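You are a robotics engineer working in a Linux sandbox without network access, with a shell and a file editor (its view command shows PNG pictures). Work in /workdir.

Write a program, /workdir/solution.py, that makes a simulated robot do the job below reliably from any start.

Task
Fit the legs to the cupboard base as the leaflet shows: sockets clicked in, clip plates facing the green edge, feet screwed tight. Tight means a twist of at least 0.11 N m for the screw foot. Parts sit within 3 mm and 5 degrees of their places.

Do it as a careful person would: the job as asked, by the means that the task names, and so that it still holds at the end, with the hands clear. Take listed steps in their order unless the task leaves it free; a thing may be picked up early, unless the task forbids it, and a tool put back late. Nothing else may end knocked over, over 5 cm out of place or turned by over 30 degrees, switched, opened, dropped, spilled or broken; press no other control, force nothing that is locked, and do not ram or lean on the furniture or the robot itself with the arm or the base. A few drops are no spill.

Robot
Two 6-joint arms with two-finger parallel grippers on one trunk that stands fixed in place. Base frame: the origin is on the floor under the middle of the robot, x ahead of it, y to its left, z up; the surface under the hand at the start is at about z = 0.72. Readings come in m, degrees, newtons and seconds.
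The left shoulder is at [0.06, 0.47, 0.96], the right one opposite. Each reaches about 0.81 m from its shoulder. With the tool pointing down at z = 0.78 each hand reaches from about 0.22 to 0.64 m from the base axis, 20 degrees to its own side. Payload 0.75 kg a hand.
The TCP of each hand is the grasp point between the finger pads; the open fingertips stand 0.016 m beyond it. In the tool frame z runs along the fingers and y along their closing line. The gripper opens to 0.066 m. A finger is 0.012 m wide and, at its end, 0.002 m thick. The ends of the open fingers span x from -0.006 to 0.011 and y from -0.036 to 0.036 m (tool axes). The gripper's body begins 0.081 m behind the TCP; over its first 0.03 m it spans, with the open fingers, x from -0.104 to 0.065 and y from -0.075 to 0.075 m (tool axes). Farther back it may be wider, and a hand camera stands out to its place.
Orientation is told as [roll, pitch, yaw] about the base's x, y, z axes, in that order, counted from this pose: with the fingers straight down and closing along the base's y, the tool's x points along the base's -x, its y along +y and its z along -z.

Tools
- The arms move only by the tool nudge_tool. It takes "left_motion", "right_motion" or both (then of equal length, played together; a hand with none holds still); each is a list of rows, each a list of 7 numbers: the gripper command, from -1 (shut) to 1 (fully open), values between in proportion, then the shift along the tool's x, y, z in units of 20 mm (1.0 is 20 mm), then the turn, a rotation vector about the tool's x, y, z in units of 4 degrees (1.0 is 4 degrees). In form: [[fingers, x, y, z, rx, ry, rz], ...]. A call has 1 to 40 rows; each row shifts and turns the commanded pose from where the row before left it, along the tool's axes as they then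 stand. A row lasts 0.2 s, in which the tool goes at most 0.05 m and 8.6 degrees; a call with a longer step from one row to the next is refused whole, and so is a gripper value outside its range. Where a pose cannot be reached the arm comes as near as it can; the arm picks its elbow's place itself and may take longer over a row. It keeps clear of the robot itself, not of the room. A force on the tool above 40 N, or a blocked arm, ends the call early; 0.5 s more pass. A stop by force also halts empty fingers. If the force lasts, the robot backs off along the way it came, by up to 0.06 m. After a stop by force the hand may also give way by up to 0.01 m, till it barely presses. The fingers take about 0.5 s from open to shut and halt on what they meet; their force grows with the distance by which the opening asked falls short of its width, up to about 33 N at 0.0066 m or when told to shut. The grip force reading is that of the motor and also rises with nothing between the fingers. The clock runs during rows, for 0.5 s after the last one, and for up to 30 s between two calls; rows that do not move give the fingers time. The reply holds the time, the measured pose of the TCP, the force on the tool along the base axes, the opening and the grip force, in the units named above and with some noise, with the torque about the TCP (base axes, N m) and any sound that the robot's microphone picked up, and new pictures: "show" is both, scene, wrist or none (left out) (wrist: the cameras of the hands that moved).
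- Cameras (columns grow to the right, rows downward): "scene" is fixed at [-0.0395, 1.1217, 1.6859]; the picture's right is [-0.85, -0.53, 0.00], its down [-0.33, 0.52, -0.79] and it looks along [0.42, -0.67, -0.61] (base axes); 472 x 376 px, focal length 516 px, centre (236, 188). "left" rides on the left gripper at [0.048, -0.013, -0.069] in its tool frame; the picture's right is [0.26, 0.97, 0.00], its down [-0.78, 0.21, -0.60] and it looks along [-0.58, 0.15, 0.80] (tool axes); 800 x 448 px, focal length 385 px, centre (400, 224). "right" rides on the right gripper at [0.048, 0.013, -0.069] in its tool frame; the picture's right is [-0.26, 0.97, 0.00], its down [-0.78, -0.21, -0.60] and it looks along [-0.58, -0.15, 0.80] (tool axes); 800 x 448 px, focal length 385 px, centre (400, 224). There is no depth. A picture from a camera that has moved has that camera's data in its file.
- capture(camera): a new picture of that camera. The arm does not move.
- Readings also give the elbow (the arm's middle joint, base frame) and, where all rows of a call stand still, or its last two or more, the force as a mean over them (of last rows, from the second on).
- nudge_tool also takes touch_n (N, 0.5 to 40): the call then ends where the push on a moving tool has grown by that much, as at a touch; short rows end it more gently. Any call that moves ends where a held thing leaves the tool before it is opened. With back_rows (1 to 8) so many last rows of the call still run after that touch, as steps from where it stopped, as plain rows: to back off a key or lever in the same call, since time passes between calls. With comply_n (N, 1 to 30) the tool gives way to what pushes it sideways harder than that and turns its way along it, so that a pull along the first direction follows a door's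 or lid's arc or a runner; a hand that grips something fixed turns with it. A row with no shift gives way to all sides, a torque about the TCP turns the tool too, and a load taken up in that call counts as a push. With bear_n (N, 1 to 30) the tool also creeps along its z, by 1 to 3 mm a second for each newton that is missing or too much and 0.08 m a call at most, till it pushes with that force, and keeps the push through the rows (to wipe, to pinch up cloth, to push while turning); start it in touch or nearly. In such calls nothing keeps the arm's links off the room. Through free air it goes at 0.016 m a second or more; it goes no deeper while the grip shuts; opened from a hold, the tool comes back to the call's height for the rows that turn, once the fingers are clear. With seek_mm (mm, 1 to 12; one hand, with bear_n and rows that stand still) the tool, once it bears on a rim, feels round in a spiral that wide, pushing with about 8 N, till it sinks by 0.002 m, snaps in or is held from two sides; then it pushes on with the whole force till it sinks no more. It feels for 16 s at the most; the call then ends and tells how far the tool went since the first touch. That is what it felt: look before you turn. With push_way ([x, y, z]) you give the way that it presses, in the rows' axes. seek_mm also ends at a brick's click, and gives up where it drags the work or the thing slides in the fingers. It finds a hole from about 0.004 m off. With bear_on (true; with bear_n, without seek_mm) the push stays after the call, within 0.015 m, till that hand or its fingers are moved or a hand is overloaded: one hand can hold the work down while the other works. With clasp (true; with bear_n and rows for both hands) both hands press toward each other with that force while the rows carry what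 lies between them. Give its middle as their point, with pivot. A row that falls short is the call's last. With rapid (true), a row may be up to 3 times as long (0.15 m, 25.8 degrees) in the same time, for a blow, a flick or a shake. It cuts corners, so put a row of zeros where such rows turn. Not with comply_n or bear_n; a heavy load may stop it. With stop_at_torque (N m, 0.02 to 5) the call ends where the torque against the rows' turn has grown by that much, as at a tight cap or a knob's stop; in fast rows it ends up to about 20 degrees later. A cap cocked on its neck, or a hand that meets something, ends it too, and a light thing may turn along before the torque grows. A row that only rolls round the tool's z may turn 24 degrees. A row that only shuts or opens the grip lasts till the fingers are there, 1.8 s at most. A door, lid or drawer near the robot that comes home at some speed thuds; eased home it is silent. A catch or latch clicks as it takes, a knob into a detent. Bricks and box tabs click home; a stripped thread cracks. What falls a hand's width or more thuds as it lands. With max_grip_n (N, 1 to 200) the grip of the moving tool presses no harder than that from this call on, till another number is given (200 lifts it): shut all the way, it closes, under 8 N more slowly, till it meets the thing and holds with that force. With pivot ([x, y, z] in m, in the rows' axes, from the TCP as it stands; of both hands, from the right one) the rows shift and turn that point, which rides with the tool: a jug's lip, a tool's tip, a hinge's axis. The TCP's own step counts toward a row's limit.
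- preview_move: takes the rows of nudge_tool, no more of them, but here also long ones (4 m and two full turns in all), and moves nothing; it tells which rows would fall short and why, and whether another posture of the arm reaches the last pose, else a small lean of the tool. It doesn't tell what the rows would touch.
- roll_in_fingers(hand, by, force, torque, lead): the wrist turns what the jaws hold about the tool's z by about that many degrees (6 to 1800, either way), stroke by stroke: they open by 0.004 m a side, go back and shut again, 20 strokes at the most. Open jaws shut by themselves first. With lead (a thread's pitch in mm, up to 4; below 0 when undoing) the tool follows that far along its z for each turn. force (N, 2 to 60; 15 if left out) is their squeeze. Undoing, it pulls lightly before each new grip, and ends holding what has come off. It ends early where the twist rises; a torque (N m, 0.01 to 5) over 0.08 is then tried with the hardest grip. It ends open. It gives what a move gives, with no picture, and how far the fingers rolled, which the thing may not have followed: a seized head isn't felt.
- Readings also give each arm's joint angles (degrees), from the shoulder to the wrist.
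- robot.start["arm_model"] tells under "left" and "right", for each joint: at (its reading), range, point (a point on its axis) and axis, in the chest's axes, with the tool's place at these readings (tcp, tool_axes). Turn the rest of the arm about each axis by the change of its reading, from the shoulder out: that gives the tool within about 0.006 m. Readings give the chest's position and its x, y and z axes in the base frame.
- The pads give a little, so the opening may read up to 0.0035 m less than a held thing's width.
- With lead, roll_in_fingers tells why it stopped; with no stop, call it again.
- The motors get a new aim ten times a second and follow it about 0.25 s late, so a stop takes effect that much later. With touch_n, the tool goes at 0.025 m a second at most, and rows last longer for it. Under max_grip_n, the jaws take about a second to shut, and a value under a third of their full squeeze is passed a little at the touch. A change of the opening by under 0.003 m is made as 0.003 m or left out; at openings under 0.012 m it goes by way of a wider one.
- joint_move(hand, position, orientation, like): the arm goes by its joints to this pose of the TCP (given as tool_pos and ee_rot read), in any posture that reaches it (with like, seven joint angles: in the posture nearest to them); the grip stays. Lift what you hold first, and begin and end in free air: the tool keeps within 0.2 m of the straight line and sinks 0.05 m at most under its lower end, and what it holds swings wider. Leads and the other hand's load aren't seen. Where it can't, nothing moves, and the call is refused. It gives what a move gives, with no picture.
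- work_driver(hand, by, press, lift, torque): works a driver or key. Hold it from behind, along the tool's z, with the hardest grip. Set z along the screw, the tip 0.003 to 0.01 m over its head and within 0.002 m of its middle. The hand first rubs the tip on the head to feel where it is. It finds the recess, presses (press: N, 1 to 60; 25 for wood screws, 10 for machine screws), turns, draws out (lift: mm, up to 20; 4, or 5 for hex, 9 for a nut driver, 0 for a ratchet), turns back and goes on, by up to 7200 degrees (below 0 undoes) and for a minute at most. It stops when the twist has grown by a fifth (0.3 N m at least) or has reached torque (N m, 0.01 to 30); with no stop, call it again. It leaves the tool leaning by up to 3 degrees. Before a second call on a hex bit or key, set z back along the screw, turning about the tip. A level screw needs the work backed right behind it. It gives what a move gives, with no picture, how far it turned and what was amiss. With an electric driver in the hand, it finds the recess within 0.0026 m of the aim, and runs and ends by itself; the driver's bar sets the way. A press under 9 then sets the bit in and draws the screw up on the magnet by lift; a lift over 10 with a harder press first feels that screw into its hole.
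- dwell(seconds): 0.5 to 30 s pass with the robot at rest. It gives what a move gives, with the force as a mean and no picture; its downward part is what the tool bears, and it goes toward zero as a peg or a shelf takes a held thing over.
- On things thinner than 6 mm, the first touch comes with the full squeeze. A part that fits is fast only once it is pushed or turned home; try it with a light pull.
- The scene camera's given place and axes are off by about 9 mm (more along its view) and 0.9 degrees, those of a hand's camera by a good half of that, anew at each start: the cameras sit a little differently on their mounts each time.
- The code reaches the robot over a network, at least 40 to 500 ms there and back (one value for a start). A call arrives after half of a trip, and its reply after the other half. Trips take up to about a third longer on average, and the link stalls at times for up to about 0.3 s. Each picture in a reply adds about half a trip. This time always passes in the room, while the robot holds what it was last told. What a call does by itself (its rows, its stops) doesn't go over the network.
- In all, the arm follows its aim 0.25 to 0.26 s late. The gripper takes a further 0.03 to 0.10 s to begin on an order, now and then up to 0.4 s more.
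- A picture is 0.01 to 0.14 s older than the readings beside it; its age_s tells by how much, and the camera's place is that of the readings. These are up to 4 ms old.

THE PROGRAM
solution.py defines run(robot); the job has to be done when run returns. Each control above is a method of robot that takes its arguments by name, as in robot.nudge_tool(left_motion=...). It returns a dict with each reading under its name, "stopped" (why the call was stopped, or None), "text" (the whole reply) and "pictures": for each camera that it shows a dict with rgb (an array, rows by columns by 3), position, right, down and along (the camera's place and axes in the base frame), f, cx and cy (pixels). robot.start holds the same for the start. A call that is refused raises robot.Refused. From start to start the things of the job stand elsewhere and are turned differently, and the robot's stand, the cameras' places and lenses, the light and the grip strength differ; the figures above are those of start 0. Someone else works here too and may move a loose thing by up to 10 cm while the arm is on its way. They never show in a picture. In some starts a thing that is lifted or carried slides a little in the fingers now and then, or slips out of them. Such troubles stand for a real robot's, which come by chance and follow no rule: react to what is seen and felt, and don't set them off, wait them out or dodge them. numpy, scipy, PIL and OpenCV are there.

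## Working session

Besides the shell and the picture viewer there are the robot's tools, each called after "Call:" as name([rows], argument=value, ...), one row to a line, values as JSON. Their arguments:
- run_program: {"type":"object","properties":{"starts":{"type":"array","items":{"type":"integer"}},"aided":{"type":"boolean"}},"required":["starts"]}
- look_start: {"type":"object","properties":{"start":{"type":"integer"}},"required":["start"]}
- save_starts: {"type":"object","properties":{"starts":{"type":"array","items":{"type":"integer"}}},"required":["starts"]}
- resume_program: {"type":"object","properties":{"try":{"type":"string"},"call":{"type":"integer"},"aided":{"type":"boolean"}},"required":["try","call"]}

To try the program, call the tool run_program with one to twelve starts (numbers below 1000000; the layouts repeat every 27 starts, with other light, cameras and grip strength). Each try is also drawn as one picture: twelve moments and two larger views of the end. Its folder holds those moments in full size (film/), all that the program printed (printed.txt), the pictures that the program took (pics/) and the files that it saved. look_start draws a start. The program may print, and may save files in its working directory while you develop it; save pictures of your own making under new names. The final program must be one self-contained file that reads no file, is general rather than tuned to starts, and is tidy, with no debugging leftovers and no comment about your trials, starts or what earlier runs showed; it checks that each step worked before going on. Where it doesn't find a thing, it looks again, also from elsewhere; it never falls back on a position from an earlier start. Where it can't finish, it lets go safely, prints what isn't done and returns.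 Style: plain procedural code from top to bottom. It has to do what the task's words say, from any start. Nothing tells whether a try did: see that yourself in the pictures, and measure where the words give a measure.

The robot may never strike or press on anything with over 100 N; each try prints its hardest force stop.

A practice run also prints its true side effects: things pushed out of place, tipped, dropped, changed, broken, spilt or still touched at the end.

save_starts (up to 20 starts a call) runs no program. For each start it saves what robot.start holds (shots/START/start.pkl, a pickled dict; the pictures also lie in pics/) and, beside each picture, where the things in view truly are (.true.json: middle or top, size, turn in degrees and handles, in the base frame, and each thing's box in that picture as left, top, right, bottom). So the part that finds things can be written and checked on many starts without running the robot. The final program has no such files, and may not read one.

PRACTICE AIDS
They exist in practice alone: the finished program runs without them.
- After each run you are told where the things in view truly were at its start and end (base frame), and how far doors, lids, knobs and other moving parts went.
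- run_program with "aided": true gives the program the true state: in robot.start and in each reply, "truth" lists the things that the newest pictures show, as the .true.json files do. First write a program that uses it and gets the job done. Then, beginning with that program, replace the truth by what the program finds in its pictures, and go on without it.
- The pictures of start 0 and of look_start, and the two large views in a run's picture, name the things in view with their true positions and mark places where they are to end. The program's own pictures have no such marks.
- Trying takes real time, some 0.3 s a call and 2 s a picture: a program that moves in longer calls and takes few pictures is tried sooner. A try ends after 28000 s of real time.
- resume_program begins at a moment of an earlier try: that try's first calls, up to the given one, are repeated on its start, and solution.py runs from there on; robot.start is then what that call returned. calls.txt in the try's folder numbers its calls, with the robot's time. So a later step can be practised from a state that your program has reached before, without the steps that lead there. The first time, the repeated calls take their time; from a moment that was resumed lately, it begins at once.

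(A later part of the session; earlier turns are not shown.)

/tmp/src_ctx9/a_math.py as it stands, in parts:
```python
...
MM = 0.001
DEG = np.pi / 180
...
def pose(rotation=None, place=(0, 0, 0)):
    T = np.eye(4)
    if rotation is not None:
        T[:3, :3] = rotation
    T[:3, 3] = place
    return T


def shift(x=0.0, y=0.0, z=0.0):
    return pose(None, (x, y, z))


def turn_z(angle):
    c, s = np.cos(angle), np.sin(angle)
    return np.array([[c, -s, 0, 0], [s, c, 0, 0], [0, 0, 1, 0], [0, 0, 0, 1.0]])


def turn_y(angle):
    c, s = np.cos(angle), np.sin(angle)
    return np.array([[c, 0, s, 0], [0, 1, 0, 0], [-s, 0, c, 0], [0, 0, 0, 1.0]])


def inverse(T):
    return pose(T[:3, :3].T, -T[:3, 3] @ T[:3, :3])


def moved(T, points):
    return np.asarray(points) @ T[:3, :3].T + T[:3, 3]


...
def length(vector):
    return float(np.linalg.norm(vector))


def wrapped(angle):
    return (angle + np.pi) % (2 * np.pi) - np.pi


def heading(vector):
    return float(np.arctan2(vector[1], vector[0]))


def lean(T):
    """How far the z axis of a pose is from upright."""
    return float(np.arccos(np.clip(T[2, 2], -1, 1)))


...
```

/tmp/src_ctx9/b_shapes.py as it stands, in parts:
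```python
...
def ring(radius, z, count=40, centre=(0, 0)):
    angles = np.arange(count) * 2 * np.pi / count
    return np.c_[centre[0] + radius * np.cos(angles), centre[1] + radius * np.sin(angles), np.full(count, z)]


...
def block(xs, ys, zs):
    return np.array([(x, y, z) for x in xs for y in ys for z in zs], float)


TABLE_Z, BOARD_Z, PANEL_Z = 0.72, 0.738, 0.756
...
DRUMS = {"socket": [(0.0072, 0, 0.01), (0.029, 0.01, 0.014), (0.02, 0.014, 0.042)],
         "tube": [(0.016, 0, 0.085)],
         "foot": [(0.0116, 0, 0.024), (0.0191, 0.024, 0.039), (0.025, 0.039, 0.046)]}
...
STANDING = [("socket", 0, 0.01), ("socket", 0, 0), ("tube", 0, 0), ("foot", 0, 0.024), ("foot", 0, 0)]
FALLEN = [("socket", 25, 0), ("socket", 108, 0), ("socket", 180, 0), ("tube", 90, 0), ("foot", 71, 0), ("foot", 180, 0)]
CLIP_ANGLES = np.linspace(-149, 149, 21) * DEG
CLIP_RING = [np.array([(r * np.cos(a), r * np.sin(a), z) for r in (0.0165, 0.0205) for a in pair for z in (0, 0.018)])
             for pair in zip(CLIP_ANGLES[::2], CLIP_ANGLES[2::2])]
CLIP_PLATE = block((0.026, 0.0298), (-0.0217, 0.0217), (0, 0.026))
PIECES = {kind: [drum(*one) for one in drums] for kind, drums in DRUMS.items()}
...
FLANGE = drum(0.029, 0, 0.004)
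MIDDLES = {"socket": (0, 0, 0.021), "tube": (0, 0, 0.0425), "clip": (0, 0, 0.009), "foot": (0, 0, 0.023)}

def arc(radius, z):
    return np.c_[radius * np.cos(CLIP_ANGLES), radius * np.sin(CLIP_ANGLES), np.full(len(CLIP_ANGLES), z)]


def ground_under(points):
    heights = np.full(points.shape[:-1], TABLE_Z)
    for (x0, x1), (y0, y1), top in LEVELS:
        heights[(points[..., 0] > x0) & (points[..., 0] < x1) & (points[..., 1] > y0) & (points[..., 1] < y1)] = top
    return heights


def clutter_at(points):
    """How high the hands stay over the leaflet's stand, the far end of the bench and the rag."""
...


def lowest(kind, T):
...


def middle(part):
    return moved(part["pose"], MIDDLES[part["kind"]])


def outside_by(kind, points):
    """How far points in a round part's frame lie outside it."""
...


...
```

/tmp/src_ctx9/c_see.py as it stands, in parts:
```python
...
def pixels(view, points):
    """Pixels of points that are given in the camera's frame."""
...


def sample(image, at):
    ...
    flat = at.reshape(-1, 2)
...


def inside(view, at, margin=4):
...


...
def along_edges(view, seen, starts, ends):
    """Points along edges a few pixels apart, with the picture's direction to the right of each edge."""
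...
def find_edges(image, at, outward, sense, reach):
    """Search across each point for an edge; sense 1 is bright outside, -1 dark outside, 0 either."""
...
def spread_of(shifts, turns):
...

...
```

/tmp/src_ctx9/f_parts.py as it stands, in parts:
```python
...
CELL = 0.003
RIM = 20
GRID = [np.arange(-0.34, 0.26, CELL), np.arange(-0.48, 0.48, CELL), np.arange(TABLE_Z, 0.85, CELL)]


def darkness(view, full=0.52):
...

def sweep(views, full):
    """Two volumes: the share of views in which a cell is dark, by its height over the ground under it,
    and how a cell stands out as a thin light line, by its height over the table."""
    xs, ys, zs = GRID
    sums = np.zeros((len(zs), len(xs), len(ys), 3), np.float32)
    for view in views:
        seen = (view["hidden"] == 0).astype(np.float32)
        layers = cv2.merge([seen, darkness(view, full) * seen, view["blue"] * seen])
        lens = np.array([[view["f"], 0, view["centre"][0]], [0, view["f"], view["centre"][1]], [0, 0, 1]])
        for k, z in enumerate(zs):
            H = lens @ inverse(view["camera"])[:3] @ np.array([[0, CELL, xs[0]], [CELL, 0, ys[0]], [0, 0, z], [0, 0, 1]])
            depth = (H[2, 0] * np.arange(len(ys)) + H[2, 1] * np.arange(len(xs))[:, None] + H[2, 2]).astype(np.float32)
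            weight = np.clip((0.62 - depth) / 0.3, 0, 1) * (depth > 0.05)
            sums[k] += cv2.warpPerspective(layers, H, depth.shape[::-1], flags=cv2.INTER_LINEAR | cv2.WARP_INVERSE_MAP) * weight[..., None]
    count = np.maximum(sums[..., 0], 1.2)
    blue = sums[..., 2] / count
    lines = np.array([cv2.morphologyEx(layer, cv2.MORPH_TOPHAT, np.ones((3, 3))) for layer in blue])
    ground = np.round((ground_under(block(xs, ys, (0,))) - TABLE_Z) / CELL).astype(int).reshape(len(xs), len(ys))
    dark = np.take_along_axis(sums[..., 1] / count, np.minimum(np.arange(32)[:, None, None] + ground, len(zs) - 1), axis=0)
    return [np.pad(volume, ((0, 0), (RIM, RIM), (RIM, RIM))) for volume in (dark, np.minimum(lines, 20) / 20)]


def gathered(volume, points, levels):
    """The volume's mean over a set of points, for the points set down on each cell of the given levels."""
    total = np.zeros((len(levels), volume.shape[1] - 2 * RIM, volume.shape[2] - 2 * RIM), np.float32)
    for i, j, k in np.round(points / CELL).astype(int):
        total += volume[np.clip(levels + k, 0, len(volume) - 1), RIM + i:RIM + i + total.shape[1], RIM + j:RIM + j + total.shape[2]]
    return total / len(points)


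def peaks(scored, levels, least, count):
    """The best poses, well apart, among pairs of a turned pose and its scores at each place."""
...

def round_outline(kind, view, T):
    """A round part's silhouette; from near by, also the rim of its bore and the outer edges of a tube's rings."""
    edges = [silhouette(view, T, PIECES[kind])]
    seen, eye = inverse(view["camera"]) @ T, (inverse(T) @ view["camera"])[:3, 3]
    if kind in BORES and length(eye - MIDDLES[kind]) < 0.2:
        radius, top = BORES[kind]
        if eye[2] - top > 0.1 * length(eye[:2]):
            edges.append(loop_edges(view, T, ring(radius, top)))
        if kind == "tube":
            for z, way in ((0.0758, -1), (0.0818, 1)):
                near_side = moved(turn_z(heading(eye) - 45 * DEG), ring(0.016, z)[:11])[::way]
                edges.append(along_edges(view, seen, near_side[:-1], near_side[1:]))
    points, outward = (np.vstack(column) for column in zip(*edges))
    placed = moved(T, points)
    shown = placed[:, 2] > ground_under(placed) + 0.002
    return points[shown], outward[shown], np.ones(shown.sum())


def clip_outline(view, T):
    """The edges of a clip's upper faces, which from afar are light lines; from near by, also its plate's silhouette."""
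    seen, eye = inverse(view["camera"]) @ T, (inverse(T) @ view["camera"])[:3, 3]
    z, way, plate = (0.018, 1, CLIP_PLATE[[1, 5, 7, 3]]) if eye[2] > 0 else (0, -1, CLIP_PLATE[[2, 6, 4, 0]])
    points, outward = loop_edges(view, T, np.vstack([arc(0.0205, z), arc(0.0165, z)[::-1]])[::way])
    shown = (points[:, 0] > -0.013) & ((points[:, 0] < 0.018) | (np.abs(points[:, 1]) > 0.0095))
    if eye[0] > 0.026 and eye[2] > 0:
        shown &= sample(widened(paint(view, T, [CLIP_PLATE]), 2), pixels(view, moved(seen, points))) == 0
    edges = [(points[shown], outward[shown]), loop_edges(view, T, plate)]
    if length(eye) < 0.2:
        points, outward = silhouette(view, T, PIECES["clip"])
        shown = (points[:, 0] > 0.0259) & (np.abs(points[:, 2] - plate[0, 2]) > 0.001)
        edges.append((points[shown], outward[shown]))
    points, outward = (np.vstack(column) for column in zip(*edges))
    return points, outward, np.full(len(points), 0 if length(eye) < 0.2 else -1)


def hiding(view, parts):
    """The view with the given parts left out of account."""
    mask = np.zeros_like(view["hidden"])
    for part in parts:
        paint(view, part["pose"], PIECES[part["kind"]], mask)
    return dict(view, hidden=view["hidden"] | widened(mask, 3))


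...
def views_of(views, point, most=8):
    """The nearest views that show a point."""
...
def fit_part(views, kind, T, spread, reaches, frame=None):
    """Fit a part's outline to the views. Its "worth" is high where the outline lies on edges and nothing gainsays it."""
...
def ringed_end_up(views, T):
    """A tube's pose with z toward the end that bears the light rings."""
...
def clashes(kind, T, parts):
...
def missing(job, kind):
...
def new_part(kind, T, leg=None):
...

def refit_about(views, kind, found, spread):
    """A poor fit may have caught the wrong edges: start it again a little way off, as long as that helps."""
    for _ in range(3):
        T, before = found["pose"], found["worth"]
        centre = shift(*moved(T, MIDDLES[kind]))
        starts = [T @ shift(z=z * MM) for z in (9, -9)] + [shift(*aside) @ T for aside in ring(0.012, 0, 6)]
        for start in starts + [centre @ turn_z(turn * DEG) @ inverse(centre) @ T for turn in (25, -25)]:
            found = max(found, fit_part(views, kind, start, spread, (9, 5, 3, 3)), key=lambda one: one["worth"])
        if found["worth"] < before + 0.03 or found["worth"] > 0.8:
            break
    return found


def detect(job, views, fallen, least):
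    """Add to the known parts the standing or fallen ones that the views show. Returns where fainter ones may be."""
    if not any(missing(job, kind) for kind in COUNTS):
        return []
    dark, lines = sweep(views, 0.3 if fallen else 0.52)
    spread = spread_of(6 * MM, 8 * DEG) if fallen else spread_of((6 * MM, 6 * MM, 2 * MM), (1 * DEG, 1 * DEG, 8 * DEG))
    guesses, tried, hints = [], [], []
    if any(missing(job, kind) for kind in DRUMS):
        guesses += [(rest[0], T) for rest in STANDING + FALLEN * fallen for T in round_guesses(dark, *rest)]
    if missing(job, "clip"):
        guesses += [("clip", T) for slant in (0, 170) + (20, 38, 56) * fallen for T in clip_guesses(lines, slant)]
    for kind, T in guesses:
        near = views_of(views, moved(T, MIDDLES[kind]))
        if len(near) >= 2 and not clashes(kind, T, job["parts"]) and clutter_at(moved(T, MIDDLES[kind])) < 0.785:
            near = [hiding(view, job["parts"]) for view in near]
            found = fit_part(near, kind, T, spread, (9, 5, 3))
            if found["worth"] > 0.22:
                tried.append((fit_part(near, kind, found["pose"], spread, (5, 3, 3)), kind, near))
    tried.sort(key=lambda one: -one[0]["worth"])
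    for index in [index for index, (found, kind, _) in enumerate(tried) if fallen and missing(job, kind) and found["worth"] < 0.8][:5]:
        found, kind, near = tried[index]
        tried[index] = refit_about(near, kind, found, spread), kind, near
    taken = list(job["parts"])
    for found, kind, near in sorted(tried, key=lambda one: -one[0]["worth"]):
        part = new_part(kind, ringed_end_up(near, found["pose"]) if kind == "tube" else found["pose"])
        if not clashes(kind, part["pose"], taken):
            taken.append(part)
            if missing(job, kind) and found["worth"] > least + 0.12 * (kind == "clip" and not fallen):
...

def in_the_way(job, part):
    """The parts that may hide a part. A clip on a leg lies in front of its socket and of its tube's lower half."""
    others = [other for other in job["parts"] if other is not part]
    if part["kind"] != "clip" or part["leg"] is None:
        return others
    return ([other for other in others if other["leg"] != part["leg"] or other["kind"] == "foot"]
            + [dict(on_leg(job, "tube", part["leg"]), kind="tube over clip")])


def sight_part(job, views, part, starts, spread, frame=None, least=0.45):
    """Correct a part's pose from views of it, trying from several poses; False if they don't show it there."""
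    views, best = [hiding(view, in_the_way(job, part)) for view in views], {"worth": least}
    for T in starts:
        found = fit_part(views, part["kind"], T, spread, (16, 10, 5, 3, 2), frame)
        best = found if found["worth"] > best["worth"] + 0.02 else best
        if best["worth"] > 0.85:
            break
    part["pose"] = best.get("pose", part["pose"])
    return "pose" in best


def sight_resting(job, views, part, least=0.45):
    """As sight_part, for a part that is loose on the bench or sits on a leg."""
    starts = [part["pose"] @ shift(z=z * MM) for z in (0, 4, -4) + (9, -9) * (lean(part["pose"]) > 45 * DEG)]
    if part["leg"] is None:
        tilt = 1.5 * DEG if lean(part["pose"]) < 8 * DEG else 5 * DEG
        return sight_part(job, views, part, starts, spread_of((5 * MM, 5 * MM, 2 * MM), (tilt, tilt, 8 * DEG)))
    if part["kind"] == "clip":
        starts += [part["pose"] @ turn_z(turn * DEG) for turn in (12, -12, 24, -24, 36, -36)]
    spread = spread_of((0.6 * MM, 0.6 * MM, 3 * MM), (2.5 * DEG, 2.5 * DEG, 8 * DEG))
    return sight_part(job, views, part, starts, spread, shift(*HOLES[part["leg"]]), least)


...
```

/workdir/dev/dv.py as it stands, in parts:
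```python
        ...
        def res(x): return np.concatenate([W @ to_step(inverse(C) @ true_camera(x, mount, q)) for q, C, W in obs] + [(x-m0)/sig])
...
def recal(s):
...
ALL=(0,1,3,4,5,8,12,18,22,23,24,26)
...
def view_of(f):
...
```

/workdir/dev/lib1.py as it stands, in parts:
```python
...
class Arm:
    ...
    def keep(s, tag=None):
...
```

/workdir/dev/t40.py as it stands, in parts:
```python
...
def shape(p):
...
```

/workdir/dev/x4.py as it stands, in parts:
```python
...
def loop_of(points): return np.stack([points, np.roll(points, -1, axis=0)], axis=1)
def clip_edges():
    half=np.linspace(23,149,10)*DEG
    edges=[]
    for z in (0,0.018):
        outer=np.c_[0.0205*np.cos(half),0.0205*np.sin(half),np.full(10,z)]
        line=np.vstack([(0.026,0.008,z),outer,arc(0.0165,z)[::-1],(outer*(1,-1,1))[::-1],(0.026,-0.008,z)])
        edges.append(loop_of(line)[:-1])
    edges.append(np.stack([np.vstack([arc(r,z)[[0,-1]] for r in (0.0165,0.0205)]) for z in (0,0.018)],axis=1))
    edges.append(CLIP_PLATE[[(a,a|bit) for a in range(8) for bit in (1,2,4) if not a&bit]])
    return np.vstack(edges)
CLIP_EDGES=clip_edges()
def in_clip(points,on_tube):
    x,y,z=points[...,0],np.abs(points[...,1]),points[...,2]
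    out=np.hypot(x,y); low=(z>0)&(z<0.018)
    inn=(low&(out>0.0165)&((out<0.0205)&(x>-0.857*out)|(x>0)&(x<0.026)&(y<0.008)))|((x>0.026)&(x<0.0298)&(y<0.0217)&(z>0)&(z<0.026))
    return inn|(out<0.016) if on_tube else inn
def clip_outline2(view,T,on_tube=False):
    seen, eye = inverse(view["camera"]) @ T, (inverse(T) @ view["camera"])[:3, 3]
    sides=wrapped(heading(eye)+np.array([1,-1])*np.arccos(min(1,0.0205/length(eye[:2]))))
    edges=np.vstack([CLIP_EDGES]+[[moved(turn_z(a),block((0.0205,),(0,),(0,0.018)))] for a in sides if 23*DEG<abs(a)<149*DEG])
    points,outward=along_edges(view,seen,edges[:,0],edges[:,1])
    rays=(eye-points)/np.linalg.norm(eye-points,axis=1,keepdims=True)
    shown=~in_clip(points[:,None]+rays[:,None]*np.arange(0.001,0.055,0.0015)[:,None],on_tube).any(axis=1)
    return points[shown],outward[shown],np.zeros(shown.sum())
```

```bash
cd /workdir/dev; cat > x5.py <<'E'
from x4 import *
def edge_volume(views,cap=10,grow=1):
    xs, ys, zs = GRID
    sums = np.zeros((len(zs), len(xs), len(ys), 2), np.float32)
    for view in views:
        seen = (view["hidden"] == 0).astype(np.float32)
        g=cv2.morphologyEx(view["blue"],cv2.MORPH_GRADIENT,np.ones((3,3))).astype(np.float32)
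        e=np.clip((g-4)/cap,0,1)
        if grow: e=cv2.GaussianBlur(e,(0,0),grow)
        layers = cv2.merge([seen, e * seen])
        lens = np.array([[view["f"], 0, view["centre"][0]], [0, view["f"], view["centre"][1]], [0, 0, 1]])
        for k, z in enumerate(zs):
            H = lens @ inverse(view["camera"])[:3] @ np.array([[0, CELL, xs[0]], [CELL, 0, ys[0]], [0, 0, z], [0, 0, 1]])
            depth = (H[2, 0] * np.arange(len(ys)) + H[2, 1] * np.arange(len(xs))[:, None] + H[2, 2]).astype(np.float32)
            weight = np.clip((0.62 - depth) / 0.3, 0, 1) * (depth > 0.05)
            sums[k] += cv2.warpPerspective(layers, H, depth.shape[::-1], flags=cv2.INTER_LINEAR | cv2.WARP_INVERSE_MAP) * weight[..., None]
    count = np.maximum(sums[..., 0], 1.2)
    ground = np.round((ground_under(block(xs, ys, (0,))) - TABLE_Z) / CELL).astype(int).reshape(len(xs), len(ys))
    v = np.take_along_axis(sums[..., 1] / count, np.minimum(np.arange(32)[:, None, None] + ground, len(zs) - 1), axis=0)
    return np.pad(v, ((0, 0), (RIM, RIM), (RIM, RIM)))
SET=['020_start3/detect329','020_start3/detect439','021_start13/detect179','021_start13/detect203','021_start13/detect274','021_start13/detect293','021_start13/detect417','021_start13/detect485','021_start13/detect515','021_start13/detect558','021_start13/detect585','021_start13/detect807','021_start13/detect834','021_start13/detect887','021_start7/detect105','021_start7/detect126','021_start7/detect250','021_start7/detect455','022_start33/detect260','021_start13/detect241','021_start13/detect166','020_start4/detect424']
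def load_case(name):
    D=pickle.load(open(f'/workdir/runs/{name}.pkl','rb')); job=D['job']; n=int(name.split('detect')[1])
    job['parts']=[p for p in D['before'] if p['kind']!='clip' or p['leg'] is not None]
    vs=[view_of({'view':v}) for v in D['views']]
    return job,vs,[t for t in D['truth'] if t[0]=='clip' and t[4]>=n-len(vs) and t[1][2]<.795]
E
cat > t72.py <<'E'
from x5 import *
dv.clip_outline=clip_outline2
RESTS=[(0,0),(170,180),(90,0),(90,90),(90,180),(90,270)]
ALLP=np.vstack([a+(b-a)*s for a,b in CLIP_EDGES for s in np.arange(0,1,1/np.ceil(length(b-a)/.006))[:,None]])
def guesses(vol,slant,spin,lam,count=4):
    R=turn_y(slant*DEG)@turn_z(spin*DEG)@shift(-.0065,0,-.013); R[2,3]-=lowest('clip',R)
    ups=moved(inverse(pose(R[:3,:3])),np.vstack([ring(.5,1,6),(0,0,1)]))
    vis=np.mean([~in_clip(ALLP[:,None]+u*np.arange(.001,.05,.0015)[:,None],False).any(axis=1) for u in ups],axis=0)
    pts=moved(R,ALLP[vis>.7]); around=ring(.042,.012,16)
    level=np.zeros(1,int)
    sc=[(turn_z(y)@R,gathered(vol,moved(turn_z(y),pts),level)-lam*gathered(vol,around,level)) for y in np.arange(0,360,15)*DEG]
    return [shift(z=ground_under(moved(T, MIDDLES['clip'])) - TABLE_Z) @ T for T in peaks(sc,level,.1,count)]
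for name in SET:
    job,vs,ts=load_case(name); vs=[hiding(v,job['parts']) for v in vs]; t0=time.time(); vol=edge_volume(vs); res=[]
    for slant,spin in RESTS:
        for rank,T in enumerate(guesses(vol,slant,spin,.7,6)):
            near=views_of(vs,moved(T,MIDDLES['clip']))
            if len(near)<2: continue
            f=fit_part(near,'clip',T,spread_of(6*MM,8*DEG),(9,5,3)); f=fit_part(near,'clip',f['pose'],spread_of(6*MM,8*DEG),(5,3,2))
            c=moved(f['pose'],(.0065,0,.013)); t=min(ts,key=lambda t:length(t[1]-c))
            res.append((f['worth'],slant,spin,rank,length(t[1]-c)*1e3,lean(f['pose'])/DEG,t[3],tuple(t[1])))
    res.sort(reverse=True); print(name[2:],len(vs),'%.0fs'%(time.time()-t0))
    for t in ts:
        print('    true',(t[1]*1e3).round(),t[3],len(views_of(vs,t[1])),*[f"w{r[0]:.2f} {r[1]}/{r[2]} #{r[3]} e{r[4]:.0f} l{r[5]:.0f};" for r in res if r[7]==tuple(t[1]) and r[4]<25][:3])
    print('    false',*[f"w{r[0]:.2f} {r[1]}/{r[2]} e{r[4]:.0f};" for r in res if r[4]>=25][:2])
E
python t72.py
```

```text
0_start3/detect329 6 1s
    true [-111. -179.  751.] 0 4 w0.72 0/0 #0 e0 l0; w0.52 170/180 #0 e8 l172; w0.26 90/0 #1 e10 l93;
    true [-299.  -62.  729.] 170 1 w0.48 0/0 #1 e5 l3; w0.25 90/90 #2 e12 l88; w0.20 90/0 #0 e16 l88;
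    false w0.34 90/180 e223; w0.34 90/0 e221;
0_start3/detect439 36 3s
    true [-299.  -62.  729.] 170 8 w0.70 170/180 #0 e1 l170; w0.46 0/0 #0 e5 l1; w0.25 90/0 #1 e10 l92;
    false w0.36 170/180 e641; w0.34 0/0 e554;
1_start13/detect179 3 1s
    true [-203. -275.  733.] 0 3 w0.76 0/0 #0 e1 l1; w0.51 170/180 #0 e5 l171; w0.34 90/90 #5 e21 l87;
    true [-286. -236.  744.] 90 3 w0.69 90/0 #1 e1 l91; w0.35 0/0 #4 e11 l9; w0.31 170/180 #5 e17 l169;
    false w0.38 0/0 e263; w0.32 90/0 e175;
1_start13/detect203 23 3s
    true [-203. -275.  733.] 0 8 w0.72 0/0 #0 e1 l1; w0.44 170/180 #0 e7 l167; w0.32 90/90 #3 e8 l93;
    true [-286. -236.  744.] 90 8 w0.67 90/0 #0 e1 l91;
    false w0.36 90/270 e414; w0.35 0/0 e414;
1_start13/detect274 6 1s
    true [-286. -236.  744.] 90 2 w0.69 90/0 #0 e1 l91; w0.37 90/270 #1 e5 l88; w0.35 90/270 #3 e23 l94;
    true [-201. -189.  741.] 90 4 w0.73 90/270 #0 e1 l90; w0.58 90/90 #0 e9 l90; w0.29 90/0 #4 e7 l86;
    false w0.49 170/180 e435; w0.37 170/180 e285;
1_start13/detect293 21 3s
    true [-286. -236.  744.] 90 5 w0.68 90/0 #1 e1 l91; w0.33 90/270 #3 e22 l95; w0.32 90/90 #2 e24 l86;
    true [-201. -189.  741.] 90 8 w0.70 90/270 #1 e1 l90; w0.32 90/90 #3 e6 l91; w0.30 90/0 #4 e5 l89;
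    false w0.36 90/180 e315; w0.35 90/180 e287;
1_start13/detect417 6 1s
    true [-286. -236.  744.] 90 0
    true [-193. -186.  741.] 90 2 w0.69 90/270 #0 e1 l90; w0.25 0/0 #3 e13 l3; w0.24 90/90 #3 e10 l92;
    false w0.37 90/270 e479; w0.34 170/180 e441;
1_start13/detect485 3 1s
    true [-286. -236.  744.] 90 0
    true [-194. -164.  741.] 90 1
    false w0.40 90/90 e471; w0.40 90/270 e450;
1_start13/detect515 29 3s
    true [-286. -236.  744.] 90 8 w0.68 90/0 #0 e1 l91;
    true [-194. -164.  741.] 90 8 w0.61 90/270 #5 e0 l92;
    false w0.43 0/0 e501; w0.39 170/180 e517;
1_start13/detect558 3 1s
    true [-286. -236.  744.] 90 0
    true [-199. -115.  744.] 90 0
    false w0.36 170/180 e500; w0.36 90/180 e533;
1_start13/detect585 26 3s
    true [-286. -236.  744.] 90 7 w0.68 90/0 #2 e1 l91;
    true [-199. -115.  744.] 90 8 w0.69 90/0 #0 e1 l90;
    false w0.45 170/180 e549; w0.39 90/270 e529;
1_start13/detect807 3 1s
    true [-284. -232.  744.] 90 3 w0.61 90/0 #0 e2 l90; w0.46 90/270 #3 e7 l90; w0.42 90/90 #3 e4 l91;
    true [-199. -115.  744.] 90 2 w0.71 90/0 #1 e1 l90; w0.47 90/270 #4 e6 l91; w0.43 90/90 #4 e4 l91;
    false w0.38 90/270 e68; w0.38 90/0 e62;
1_start13/detect834 3 1s
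    true [-274. -236.  744.] 90 0
    true [-199. -115.  744.] 90 0
    false w0.40 170/180 e277; w0.36 90/0 e489;
1_start13/detect887 22 2s
    true [-274. -236.  744.] 90 4 w0.30 90/0 #5 e21 l85; w0.30 0/0 #2 e16 l12;
    true [-199. -115.  744.] 90 8 w0.66 90/0 #0 e1 l90;
    false w0.42 170/180 e468; w0.41 90/90 e446;
1_start7/detect105 6 1s
    true [-156. -217.  751.] 0 3 w0.73 0/0 #1 e2 l0; w0.61 170/180 #2 e8 l180; w0.29 90/90 #3 e11 l89;
    true [-285.  -88.  729.] 170 4 w0.77 170/180 #0 e1 l169; w0.63 0/0 #0 e8 l10; w0.25 90/270 #0 e20 l93;
    false w0.37 170/180 e443; w0.36 170/180 e421;
1_start7/detect126 6 1s
    true [-156. -217.  751.] 0 2 w0.73 0/0 #1 e2 l1; w0.55 170/180 #1 e8 l177; w0.30 90/90 #1 e7 l80;
    true [-252.   27.  729.] 170 1
    false w0.35 0/0 e474; w0.31 90/90 e121;
1_start7/detect250 3 1s
    true [-160. -219.  751.] 0 3 w0.84 0/0 #0 e2 l0; w0.49 170/180 #0 e5 l173; w0.27 90/270 #0 e11 l81;
    true [-211.   -3.  729.] 170 1
    false w0.45 0/0 e46; w0.42 170/180 e42;
1_start7/detect455 6 1s
    true [-161. -219.  751.] 0 3 w0.31 0/0 #1 e20 l4; w0.25 90/90 #2 e8 l95;
    true [-220.  -10.  729.] 170 6 w0.79 170/180 #0 e1 l170; w0.66 0/0 #0 e8 l10; w0.22 90/0 #0 e15 l89;
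    false w0.56 90/90 e121; w0.41 170/180 e392;
2_start33/detect260 6 1s
    true [-91.   5. 769.] 0 6 w0.70 0/0 #0 e1 l1; w0.50 170/180 #0 e8 l177; w0.31 90/270 #0 e7 l85;
    false w0.35 90/270 e242; w0.31 90/270 e92;
1_start13/detect241 3 1s
    true [-286. -236.  744.] 90 0
    true [  43. -103.  769.] 0 3 w0.76 0/0 #0 e0 l0; w0.66 170/180 #0 e8 l180; w0.34 90/270 #0 e11 l86;
    false w0.39 170/180 e170; w0.32 90/0 e180;
1_start13/detect166 3 1s
    true [-203. -275.  733.] 0 3 w0.74 0/0 #1 e1 l1; w0.47 170/180 #1 e5 l170; w0.33 90/90 #0 e7 l96;
    true [-129. -207.  751.] 0 3 w0.77 0/0 #0 e0 l0; w0.45 170/180 #0 e7 l168; w0.31 90/90 #5 e10 l89;
    false w0.44 90/270 e91; w0.40 90/0 e116;
0_start4/detect424 6 1s
    true [-229. -110.  733.] 0 4 w0.82 0/0 #0 e1 l0; w0.64 170/180 #0 e8 l178; w0.32 90/270 #0 e12 l85;
    true [-116. -203.  751.] 0 4 w0.74 0/0 #1 e1 l1; w0.48 170/180 #1 e7 l168; w0.26 90/0 #4 e6 l91;
    false w0.43 90/180 e212; w0.35 90/90 e85;
```

```bash
cd /workdir; python - <<'E'
import re
def sub(f,a,b):
    s=open(f).read(); assert s.count(a)==1,(f,a,s.count(a)); open(f,'w').write(s.replace(a,b))
def cut(f,a,b,new):
    s=open(f).read(); i=s.index(a); j=s.index(b,i); open(f,'w').write(s[:i]+new+s[j:])
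B='src/b_shapes.py'; F='src/f_parts.py'
sub(B,'''FALLEN = [("socket", 25, 0),''','''FALLEN = [("socket", 25, 0),''')
sub(B,'''CLIP_ANGLES = np.linspace(-149, 149, 21) * DEG
''','''# Those of a clip, by its slant and its spin in degrees: upright, upside down, on its plate, a side or its tips, and leaning on an edge.
CLIP_RESTS = [[(0, 0)], [(170, 180)], [(90, 0)], [(90, 90)], [(90, 270)], [(90, 180)]]
CLIP_RESTS += [[(slant, spin) for spin in range(0, 360, 45)] for slant in (20, 38, 56, 145)]
CLIP_ANGLES = np.linspace(-149, 149, 21) * DEG
''')
sub(B,'''def ground_under(points):''','''def clip_edges():
    """The ends of each of a clip's edges."""
    edges = [CLIP_PLATE[[corner, corner | bit]] for corner in range(8) for bit in (1, 2, 4) if not corner & bit]
    for z in (0, 0.018):
        outer = arc(0.0205, z)
        line = np.vstack([(0.026, 0.008, z), (0.0189, 0.008, z), outer[12:], arc(0.0165, z)[::-1], outer[:9],
                          (0.0189, -0.008, z), (0.026, -0.008, z)])
        edges += zip(line, line[1:])
    return np.array(edges + [(arc(radius, 0)[tip], arc(radius, 0.018)[tip]) for radius in (0.0165, 0.0205) for tip in (0, -1)])


CLIP_EDGES = clip_edges()


def behind_clip(points, toward, on_tube=False):
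    """Which points in a clip's frame are hidden by it, or by the tube in it, from the given directions."""
    toward = toward / np.linalg.norm(toward, axis=-1, keepdims=True)
    x, y, z = (points + toward * np.arange(0.001, 0.055, 0.0015)[:, None, None]).T
    out = np.hypot(x, y)
    in_ring = (out > 0.0165) & (out < 0.0205) & (x > np.cos(CLIP_ANGLES[0]) * out)
    in_neck = (x > 0.018) & (x < 0.026) & (np.abs(y) < 0.008)
    in_plate = (x > 0.026) & (x < 0.0298) & (np.abs(y) < 0.0217) & (z < 0.026)
    return ((z > 0) & ((in_ring | in_neck) & (z < 0.018) | in_plate) | on_tube & (out < 0.016)).any(axis=1)


def ground_under(points):''')
sub(B,'''def middle(part):''','''def resting(kind, slant, spin=0):
    """A part's pose with its middle over the origin and its lowest point level with it; the angles are in degrees."""
    T = turn_y(slant * DEG) @ turn_z(spin * DEG) @ shift(*np.negative(MIDDLES[kind]))
    return shift(z=-lowest(kind, T)) @ T


def buried(kind, T):
    """Whether a pose lies under the ground where no hole can take the part."""
    ground = ground_under(moved(T, np.vstack(PIECES[kind])))
    return lowest(kind, T) < ground.min() - 0.006 and not (kind != "clip" and ground.max() > 0.749 and lean(T) < 20 * DEG)


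def middle(part):''')
cut(F,'def sweep(','def gathered(','''def edginess(view):
    """0 where the picture is even, 1 at a clear edge."""
    steps = cv2.morphologyEx(view["blue"], cv2.MORPH_GRADIENT, np.ones((3, 3))).astype(np.float32)
    return cv2.GaussianBlur(np.clip((steps - 4) / 10, 0, 1), (0, 0), 1)


def sweep(views, measure):
    """A volume over the bench: for each cell the mean of a measure over the views that show it."""
    xs, ys, zs = GRID
    sums = np.zeros((len(zs), len(xs), len(ys), 2), np.float32)
    for view in views:
        seen = (view["hidden"] == 0).astype(np.float32)
        layers = cv2.merge([seen, measure(view) * seen])
        lens = np.array([[view["f"], 0, view["centre"][0]], [0, view["f"], view["centre"][1]], [0, 0, 1]])
        for k, z in enumerate(zs):
            H = lens @ inverse(view["camera"])[:3] @ np.array([[0, CELL, xs[0]], [CELL, 0, ys[0]], [0, 0, z], [0, 0, 1]])
            depth = (H[2, 0] * np.arange(len(ys)) + H[2, 1] * np.arange(len(xs))[:, None] + H[2, 2]).astype(np.float32)
            weight = np.clip((0.62 - depth) / 0.3, 0, 1) * (depth > 0.05)
            level = cv2.warpPerspective(layers, H, depth.shape[::-1], flags=cv2.INTER_LINEAR | cv2.WARP_INVERSE_MAP)
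            sums[k] += level * weight[..., None]
    return sums[..., 1] / np.maximum(sums[..., 0], 1.2)


def over_ground(volume, ground):
    """A volume with its levels counted from the given heights, and an empty rim round it."""
    levels = np.arange(32)[:, None, None] + np.round((ground - TABLE_Z) / CELL).astype(int)
    return np.pad(np.take_along_axis(volume, np.minimum(levels, len(volume) - 1), axis=0), ((0, 0), (RIM, RIM), (RIM, RIM)))


''')
cut(F,'def gathered(','def round_outline(','''def gathered(volume, points):
    """The volume's mean over a set of points, for the points set down on each cell of the ground."""
    total = np.zeros(GROUND.shape, np.float32)
    for i, j, k in np.round(points / CELL).astype(int):
        total += volume[np.clip(k, 0, len(volume) - 1), RIM + i:RIM + i + total.shape[0], RIM + j:RIM + j + total.shape[1]]
    return total / len(points)


def peaks(scored, least, count):
    """The best poses, well apart, among turned poses that come with the ground they rest on and their scores at each place."""
    best, which, rests = -np.inf, 0, []
    for T, ground, scores in scored:
        which = np.where(scores > best, len(rests), which)
        best = np.maximum(best, scores)
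        rests.append((T, ground))
    found = []
    while len(found) < count and best.max() > least:
        i, j = np.unravel_index(best.argmax(), best.shape)
        T, ground = rests[which[i, j]]
        found.append(shift(GRID[0][i], GRID[1][j], ground[i, j]) @ T)
        best[max(i - 7, 0):i + 8, max(j - 7, 0):j + 8] = -1
    return found


def round_guesses(views, rests, full):
    """Where a black part may rest: its inside is dark in all views, its surroundings are not."""
    dark, guesses = over_ground(sweep(views, partial(darkness, full=full)), GROUND), []
    for kind, slant, sunk in rests:
        points = block(*[np.arange(-0.036, 0.037, 0.006)] * 2, np.arange(sunk + 0.003, 0.1, 0.005))
        out = outside_by(kind, points)
        body, shell = points[out < -0.002], points[(out > 0.004) & (out < 0.009)]
        body, shell = (some[np.linspace(0, len(some) - 1, 50).astype(int)] for some in (body, shell))
        scored = []
        for yaw in np.arange(0, 180 if kind == "tube" else 360, 15) * DEG if slant % 180 else (0,):
            T = shift(z=-sunk) @ turn_z(yaw) @ resting(kind, slant)
            around = moved(T, shell)
            scored.append((T, GROUND, 2 * gathered(dark, moved(T, body)) - 1 - gathered(dark, around[around[:, 2] > 0.006])))
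        guesses += [(kind, T) for T in peaks(scored, 0.05, 18)]
    return guesses


def clip_scores(volumes, rests):
    """For a clip in each of some rests and headings, how well the edges that show from above stand out at each place."""
    points = np.vstack([np.linspace(a, b, 1 + int(length(b - a) / 0.006), endpoint=False) for a, b in CLIP_EDGES])
    for slant, spin in rests:
        T = resting("clip", slant, spin)
        hidden = np.mean([behind_clip(points, up @ T[:3, :3]) for up in ring(0.5, 1, 7)], axis=0)
        for ground, edges in volumes[:1 + (len(rests) > 1)]:
            around = gathered(edges, ring(0.042, 0.012, 16) + moved(T, (0.0065, 0, 0.013)) * (1, 1, 0) * 0)
            for yaw in np.arange(0, 360, 15) * DEG:
                yield turn_z(yaw) @ T, ground, gathered(edges, moved(turn_z(yaw) @ T, points[hidden < 0.3])) - 0.7 * around


def clip_guesses(views):
    """Where a clip may rest. One that leans on an edge stands on the lower ground beside it."""
    edges = sweep(views, edginess)
    volumes = [(ground, over_ground(edges, ground)) for ground in (GROUND, cv2.erode(GROUND, np.ones((15, 15))))]
    return [("clip", T) for rests in CLIP_RESTS for T in peaks(clip_scores(volumes, rests), 0.1, 10)]


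''')
sub(F,'''GRID = [np.arange(-0.34, 0.26, CELL), np.arange(-0.48, 0.48, CELL), np.arange(TABLE_Z, 0.85, CELL)]
''','''GRID = [np.arange(-0.34, 0.26, CELL), np.arange(-0.48, 0.48, CELL), np.arange(TABLE_Z, 0.85, CELL)]
GROUND = ground_under(block(*GRID[:2], (0,))).reshape(len(GRID[0]), -1)
''')
cut(F,'def clip_outline(','def hiding(','''def clip_outline(view, T):
    """The edges of a clip that can be seen. It is grey, so either side of them may be the lighter one."""
    seen, eye = inverse(view["camera"]) @ T, (inverse(T) @ view["camera"])[:3, 3]
    sides = wrapped(heading(eye) + np.array([1, -1]) * np.arccos(min(1, 0.0205 / length(eye[:2]))))
    flanks = [[moved(turn_z(side), block((0.0205,), (0,), (0, 0.018)))] for side in sides if 23 * DEG < abs(side) < CLIP_ANGLES[-1]]
    edges = np.vstack([CLIP_EDGES, *flanks])
    points, outward = along_edges(view, seen, edges[:, 0], edges[:, 1])
    shown = ~behind_clip(points, eye - points, view.get("on_tube", False))
    return points[shown], outward[shown], np.zeros(shown.sum())


''')
cut(F,'def refit_about(','def in_the_way(','''def refit_about(views, kind, found, spread):
    """A poor fit may have caught the wrong edges: start it again a little way off, as long as that helps."""
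    for _ in range(3):
        T, before = found["pose"], found["worth"]
        centre = shift(*moved(T, MIDDLES[kind]))
        starts = [T @ shift(z=z * MM) for z in (9, -9)] + [shift(*aside) @ T for aside in ring(0.012, 0, 6)]
        for start in starts + [centre @ turn_z(turn * DEG) @ inverse(centre) @ T for turn in (25, -25)]:
            found = max(found, fit_part(views, kind, start, spread, (9, 5, 3, FINEST[kind])), key=lambda one: one["worth"])
        if found["worth"] < before + 0.03 or found["worth"] > 0.8:
            break
    return found


def detect(job, views, fallen, least):
    """Add to the known parts the standing or fallen ones that the views show. Returns where fainter ones may be."""
    spread = spread_of(6 * MM, 8 * DEG) if fallen else spread_of((6 * MM, 6 * MM, 2 * MM), (1 * DEG, 1 * DEG, 8 * DEG))
    shown, guesses, tried, hints = [hiding(view, job["parts"]) for view in views], [], [], []
    if any(missing(job, kind) for kind in DRUMS):
        guesses += round_guesses(views, STANDING + FALLEN * fallen, 0.3 if fallen else 0.52)
    if missing(job, "clip") and fallen:
        guesses += clip_guesses(shown)
    for kind, T in guesses:
        near = views_of(shown, moved(T, MIDDLES[kind]))
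        if len(near) >= 2 and not clashes(kind, T, job["parts"]) and clutter_at(moved(T, MIDDLES[kind])) < 0.785:
            found = fit_part(near, kind, T, spread, (9, 5, 3))
            if found["worth"] > 0.22:
                tried.append((fit_part(near, kind, found["pose"], spread, (5, 3, FINEST[kind])), kind, near))
    tried.sort(key=lambda one: -one[0]["worth"])
    for index in [index for index, (found, kind, _) in enumerate(tried) if fallen and missing(job, kind) and found["worth"] < 0.8][:8]:
        found, kind, near = tried[index]
        tried[index] = refit_about(near, kind, found, spread), kind, near
    taken = list(job["parts"])
    for found, kind, near in sorted(tried, key=lambda one: -one[0]["worth"]):
        part = new_part(kind, ringed_end_up(near, found["pose"]) if kind == "tube" else found["pose"])
        if not clashes(kind, part["pose"], taken) and not buried(kind, part["pose"]):
            taken.append(part)
            if missing(job, kind) and found["worth"] > max(least, 0.54 * (kind == "clip")):
                job["parts"].append(part)
            elif missing(job, kind):
                hints.append(middle(part))
    return hints


''')
sub(F,'''RIM = 20
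''','''RIM = 20
FINEST = {"socket": 3, "tube": 3, "clip": 2, "foot": 3}
''')
sub(F,'''    views, best = [hiding(view, in_the_way(job, part)) for view in views], {"worth": least}
''','''    views = [dict(hiding(view, in_the_way(job, part)), on_tube=part["leg"] is not None) for view in views]
    best = {"worth": least}
''')
sub(F,'''turn in (12, -12, 24, -24, 36, -36)]''','''turn in sorted(range(-168, 181, 12), key=abs)[1:]]''')
sub(F,'''ring(0.042, 0.012, 16) + moved(T, (0.0065, 0, 0.013)) * (1, 1, 0) * 0)''','''ring(0.042, 0.012, 16))''')
E
sed -i 's/"clip": (0, 0, 0.009), "foot": (0, 0, 0.023)}/"clip": (0.0065, 0, 0.011), "foot": (0, 0, 0.023)}/' src/b_shapes.py; grep -n "MIDDLES\|middle(" src/*.py | cut -c1-170; cd dev; time python t28.py
```

```text
src/b_shapes.py:52:MIDDLES = {"socket": (0, 0, 0.021), "tube": (0, 0, 0.0425), "clip": (0.0065, 0, 0.011), "foot": (0, 0, 0.023)}
src/b_shapes.py:103:    T = turn_y(slant * DEG) @ turn_z(spin * DEG) @ shift(*np.negative(MIDDLES[kind]))
src/b_shapes.py:113:def middle(part):
src/b_shapes.py:114:    return moved(part["pose"], MIDDLES[part["kind"]])
src/f_parts.py:113:    if kind in BORES and length(eye - MIDDLES[kind]) < 0.2:
src/f_parts.py:189:    frame = shift(*moved(T, MIDDLES[kind])) if frame is None else frame
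src/f_parts.py:219:    here = moved(T, MIDDLES[kind])
src/f_parts.py:220:    return any(length((here - middle(part))[:2]) < 0.028 for part in parts)
src/f_parts.py:248:            shown = views_of(views, middle(part))
src/f_parts.py:257:        centre = shift(*moved(T, MIDDLES[kind]))
src/f_parts.py:275:        near = views_of(shown, moved(T, MIDDLES[kind]))
src/f_parts.py:276:        if len(near) >= 2 and not clashes(kind, T, job["parts"]) and clutter_at(moved(T, MIDDLES[kind])) < 0.785:
src/f_parts.py:292:                hints.append(middle(part))
src/f_parts.py:359:            shown = views_of(views, middle(part))
src/g_plan.py:166:        if all(length(middle(part)[:2] - (x, y)) > 0.07 for part in job["parts"]):
src/g_plan.py:168:                T = turn_z(yaw * DEG) @ turn_y(slant * DEG) @ shift(*np.negative(MIDDLES[kind]))
src/h_work.py:17:    views = [sight(job, arm, view) for turn in (-30, 30) for view in look(job, arm, middle(part), 0.24, turn, 10)]
src/h_work.py:26:        search(job, middle(part))
src/h_work.py:95:    depth = max(0.0, ground_under(middle(part)) - lowest(part["kind"], start))
src/h_work.py:137:        search(job, middle(part))
src/h_work.py:150:        places.append(shift(*(moved(spot, MIDDLES[kind]) - moved(T, MIDDLES[kind]))[:2], lowest(kind, spot) - lowest(kind, T)) @ T)
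src/h_work.py:217:            search(job, middle(part))
0 0 14 13.2s c0.74/1/y0 c0.78/1/y-0 f0.94/1 f0.95/1 f0.96/1 f0.97/1 s0.86/0 s0.91/1 s0.95/1 s0.95/1 t0.73/0 t0.81/0 t0.88/0 t0.95/1
0 1 14 17.0s c0.78/0/y-0 c0.78/1/y1 f0.95/0 f0.96/0 f0.96/1 f0.97/0 s0.88/0 s0.90/0 s0.92/1 s0.94/0 t-1.00/1/l90v90 t0.88/1 t0.88/1 t0.90/0
0 3 14 13.0s c0.62/1/y0 c0.66/0/y0 f0.80/1 f0.80/1 f0.86/2 f0.92/1 s0.83/0 s0.88/1 s0.90/1 s0.91/0 t0.73/1 t0.76/0 t0.77/1 t0.81/1
0 4 14 16.5s c0.66/1/y0 c0.74/1/y0 f0.94/1 f0.95/1 f0.96/1 f0.97/1 s0.83/0 s0.88/0 s0.90/1 s0.96/0 t-1.00/1/l91v90 t0.82/1 t0.82/1 t0.86/0
0 5 14 13.9s c0.66/1/y0 c0.74/1/y-0 f0.89/1 f0.90/1 f0.91/1 f0.93/1 s0.83/1 s0.89/1 s0.89/1 s0.90/2 t0.74/1 t0.75/0 t0.75/1 t0.81/1
0 8 14 13.9s c0.69/1/y-0 c0.77/1/y-0 f0.94/0 f0.94/1 f0.96/0 f0.97/1 s0.83/1 s0.88/0 s0.89/1 s0.95/0 t0.78/1 t0.81/2 t0.87/0 t0.87/0
0 12 14 14.0s c0.62/1/y1 c0.71/1/y0 f0.89/0 f0.94/1 f0.96/1 f0.96/1 s0.87/1 s0.90/1 s0.91/1 s0.94/1 t-1.00/1/l90v90 t0.79/0 t0.81/1 t0.83/0
0 18 14 13.6s c0.60/2/l30v30/y0 c0.61/1/y1 f0.85/1 f0.86/1 f0.94/0 f0.95/1 s0.89/0 s0.91/0 s0.91/0 s0.94/1 t0.74/1 t0.78/0 t0.80/0 t0.87/0
0 22 14 11.9s c0.60/1/l38v39/y-1 c0.61/1/y1 f0.87/0 f0.88/0 f0.90/0 f0.90/0 s0.79/1 s0.79/1 s0.84/1 s0.89/1 t0.75/0 t0.79/1 t0.81/2 t0.84/1
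0 23 14 16.5s c0.66/1/y0 c0.71/0/y-0 f0.91/1 f0.91/1 f0.93/0 f0.95/0 s0.89/1 s0.89/1 s0.89/1 s0.92/1 t-1.00/0/l90v90 t0.81/1 t0.87/0 t0.88/1
0 24 14 13.1s c0.61/1/y-0 c0.68/1/l42v42/y1 f0.92/1 f0.94/1 f0.94/1 f0.96/1 s0.82/1 s0.92/0 s0.93/0 s0.93/0 t0.77/0 t0.78/0 t0.78/1 t0.85/1
0 26 14 13.7s c0.71/1/l30v29/y-4 c0.76/1/l35v35/y-0 f0.94/0 f0.94/0 f0.94/1 f0.95/0 s0.84/1 s0.88/1 s0.89/1 s0.92/1 t0.78/0 t0.85/0 t0.88/0 t0.88/1
real	3m4.314s
user	3m2.903s
sys	0m0.480s
```

```bash
cd /workdir/dev; cat > x5.py <<'E'
from dv import *
import dv
SET=['020_start3/detect329','020_start3/detect439','021_start13/detect179','021_start13/detect203','021_start13/detect274','021_start13/detect293','021_start13/detect417','021_start13/detect485','021_start13/detect515','021_start13/detect558','021_start13/detect585','021_start13/detect807','021_start13/detect834','021_start13/detect887','021_start7/detect105','021_start7/detect126','021_start7/detect250','021_start7/detect455','022_start33/detect260','021_start13/detect241','021_start13/detect166','020_start4/detect424','022_start44/detect847','022_start33/detect976']
def load_case(name):
    if isinstance(name,int):
        S=recal(name); job={'parts':[]}; detect(job,S['views'],False,.72); return job,S['views'],[t for t in S['things'] if t[0]=='clip']
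    D=pickle.load(open(f'/workdir/runs/{name}.pkl','rb')); job=D['job']; n=int(name.split('detect')[1])
    job['parts']=[p for p in D['before'] if p['kind']!='clip' or p['leg'] is not None]
    vs=[view_of({'view':v}) for v in D['views']]
    return job,vs,[t for t in D['truth'] if t[0]=='clip' and t[4]>=n-len(vs) and t[1][2]<.795]
E
cat > t73.py <<'E'
from x5 import *
sp=spread_of(6*MM,8*DEG); out=[]
def measures(views,T):
    rows=[]
    for k,v in enumerate(views):
        p,o,s=clip_outline(v,T); at=pixels(v,moved(inverse(v['camera'])@T,p)); keep=inside(v,at)&(sample(v['hidden'],at)==0)
        if not keep.any(): continue
        at,o=at[keep],o[keep]; off,st=find_edges(v['blue'],at,o,s[keep],2.5)
        e=at+off[:,None]*o; t=np.c_[-o[:,1],o[:,0]]; al=np.abs(sample(v['blue'],e+.75*t)-sample(v['blue'],e-.75*t))
        rows.append(np.c_[off,st,al,np.full(len(off),k)])
    return np.vstack(rows)
for name in (list(ALL)+SET)[int(sys.argv[1])::2]:
    job,vs,ts=load_case(name); vs=[hiding(v,job['parts']) for v in vs]; res=[]
    for _,T in clip_guesses(vs):
        near=views_of(vs,moved(T,MIDDLES['clip']))
        if len(near)<2 or clashes('clip',T,job['parts']) or clutter_at(moved(T,MIDDLES['clip']))>.785: continue
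        f=fit_part(near,'clip',T,sp,(9,5,3))
        if f['worth']>.22: res.append((fit_part(near,'clip',f['pose'],sp,(5,3,2)),near))
    res.sort(key=lambda r:-r[0]['worth'])
    res=[(refit_about(n,'clip',f,sp),n) for f,n in res[:8]]+res[8:24]
    for f,n in res:
        c=moved(f['pose'],(.0065,0,.013)); t=min(ts,key=lambda t:length(t[1]-c)) if ts else (0,np.zeros(3),0,0)
        if not buried('clip',f['pose']): out.append(dict(name=name,worth=f['worth'],c=c,err=length(t[1]-c),dl=abs(lean(f['pose'])/DEG-t[3]),t=tuple(t[1]),n=len(n),m=measures(n,f['pose'])))
    print(name,[(t[3],len(views_of(vs,t[1])),round(max([o['worth'] for o in out if o['name']==name and o['t']==tuple(t[1]) and o['err']<.004 and o['dl']<8],default=0),2)) for t in ts],'false',[(round(o['worth'],2),(o['c']*1e3).round().astype(int).tolist(),o['n']) for o in sorted([o for o in out if o['name']==name and o['err']>.028],key=lambda o:-o['worth'])[:1]],flush=True)
pickle.dump(out,open(f'/workdir/dev/cache/cl{sys.argv[1]}.pkl','wb'))
E
python t73.py 0 > /tmp/a0 & python t73.py 1 > /tmp/a1; wait; cat /tmp/a0 /tmp/a1
```

```text
0 [(0, 8, 0.78), (0, 6, 0.74)] false [(0.39, [119, 241, 783], 8)]
3 [(0, 7, 0.62), (0, 8, 0.66)] false [(0.55, [165, 56, 758], 8)]
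5 [(0, 8, 0.74), (0, 5, 0.66)] false [(0.44, [186, -400, 751], 4)]
12 [(0, 8, 0.71), (0, 8, 0.62)] false [(0.49, [186, 354, 737], 3)]
22 [(0, 8, 0.61), (39, 7, 0.6)] false [(0.49, [177, 355, 759], 3)]
24 [(42, 7, 0.68), (0, 8, 0.61)] false [(0.31, [144, -385, 752], 6)]
020_start3/detect329 [(0, 4, 0.73), (170, 1, 0)] false [(0.49, [-31, 192, 758], 2)]
021_start13/detect179 [(0, 3, 0.76), (90, 3, 0.7)] false [(0.62, [-12, -236, 758], 2)]
021_start13/detect274 [(90, 2, 0.69), (90, 4, 0.7)] false [(0.49, [100, 120, 761], 3)]
021_start13/detect417 [(90, 0, 0), (90, 2, 0.71)] false [(0.51, [211, 196, 747], 3)]
021_start13/detect515 [(90, 8, 0.69), (90, 8, 0.6)] false [(0.44, [141, -17, 770], 8)]
021_start13/detect585 [(90, 7, 0.69), (90, 8, 0.7)] false [(0.4, [109, 244, 779], 3)]
021_start13/detect834 [(90, 0, 0), (90, 0, 0)] false [(0.47, [163, -406, 764], 2)]
021_start7/detect105 [(0, 3, 0.73), (170, 4, 0.77)] false [(0.48, [134, 148, 759], 3)]
021_start7/detect250 [(0, 3, 0.86), (170, 1, 0)] false [(0.66, [-147, -118, 777], 2)]
022_start33/detect260 [(0, 6, 0.7)] false [(0.66, [183, 149, 745], 2)]
021_start13/detect166 [(0, 3, 0.74), (0, 3, 0.78)] false [(0.54, [115, -37, 782], 2)]
022_start44/detect847 [] false [(0.31, [-134, -1, 765], 8)]
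1 [(0, 8, 0.78), (0, 8, 0.78)] false [(0.41, [167, 352, 736], 2)]
4 [(0, 7, 0.74), (0, 6, 0.66)] false [(0.56, [160, 34, 760], 8)]
8 [(0, 8, 0.77), (0, 8, 0.69)] false [(0.43, [158, 54, 752], 8)]
18 [(0, 8, 0.61), (30, 8, 0.6)] false [(0.4, [154, 50, 763], 8)]
23 [(0, 8, 0.66), (0, 8, 0.71)] false [(0.57, [154, 324, 758], 3)]
26 [(35, 8, 0.76), (29, 6, 0.71)] false [(0.33, [169, 88, 745], 8)]
020_start3/detect439 [(170, 8, 0.69)] false [(0.27, [-138, -7, 758], 8)]
021_start13/detect203 [(0, 8, 0.71), (90, 8, 0.68)] false [(0.36, [117, 22, 783], 8)]
021_start13/detect293 [(90, 5, 0.68), (90, 8, 0.69)] false [(0.43, [81, -319, 789], 4)]
021_start13/detect485 [(90, 0, 0), (90, 1, 0)] false [(0.41, [101, -147, 762], 2)]
021_start13/detect558 [(90, 0, 0), (90, 0, 0)] false [(0.56, [-119, -142, 780], 2)]
021_start13/detect807 [(90, 3, 0.41), (90, 2, 0.69)] false [(0.8, [-168, -86, 769], 2)]
021_start13/detect887 [(90, 4, 0.68), (90, 8, 0.65)] false [(0.51, [189, -372, 746], 2)]
021_start7/detect126 [(0, 2, 0.68), (170, 1, 0)] false [(0.47, [165, 83, 758], 4)]
021_start7/detect455 [(0, 3, 0.59), (170, 6, 0.8)] false [(0.58, [-116, -121, 766], 3)]
021_start13/detect241 [(90, 0, 0), (0, 3, 0.78)] false [(0.48, [186, -29, 741], 3)]
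020_start4/detect424 [(0, 4, 0.82), (0, 4, 0.74)] false [(0.46, [77, -279, 795], 2)]
022_start33/detect976 [] false [(0.41, [-161, 1, 739], 8)]
```

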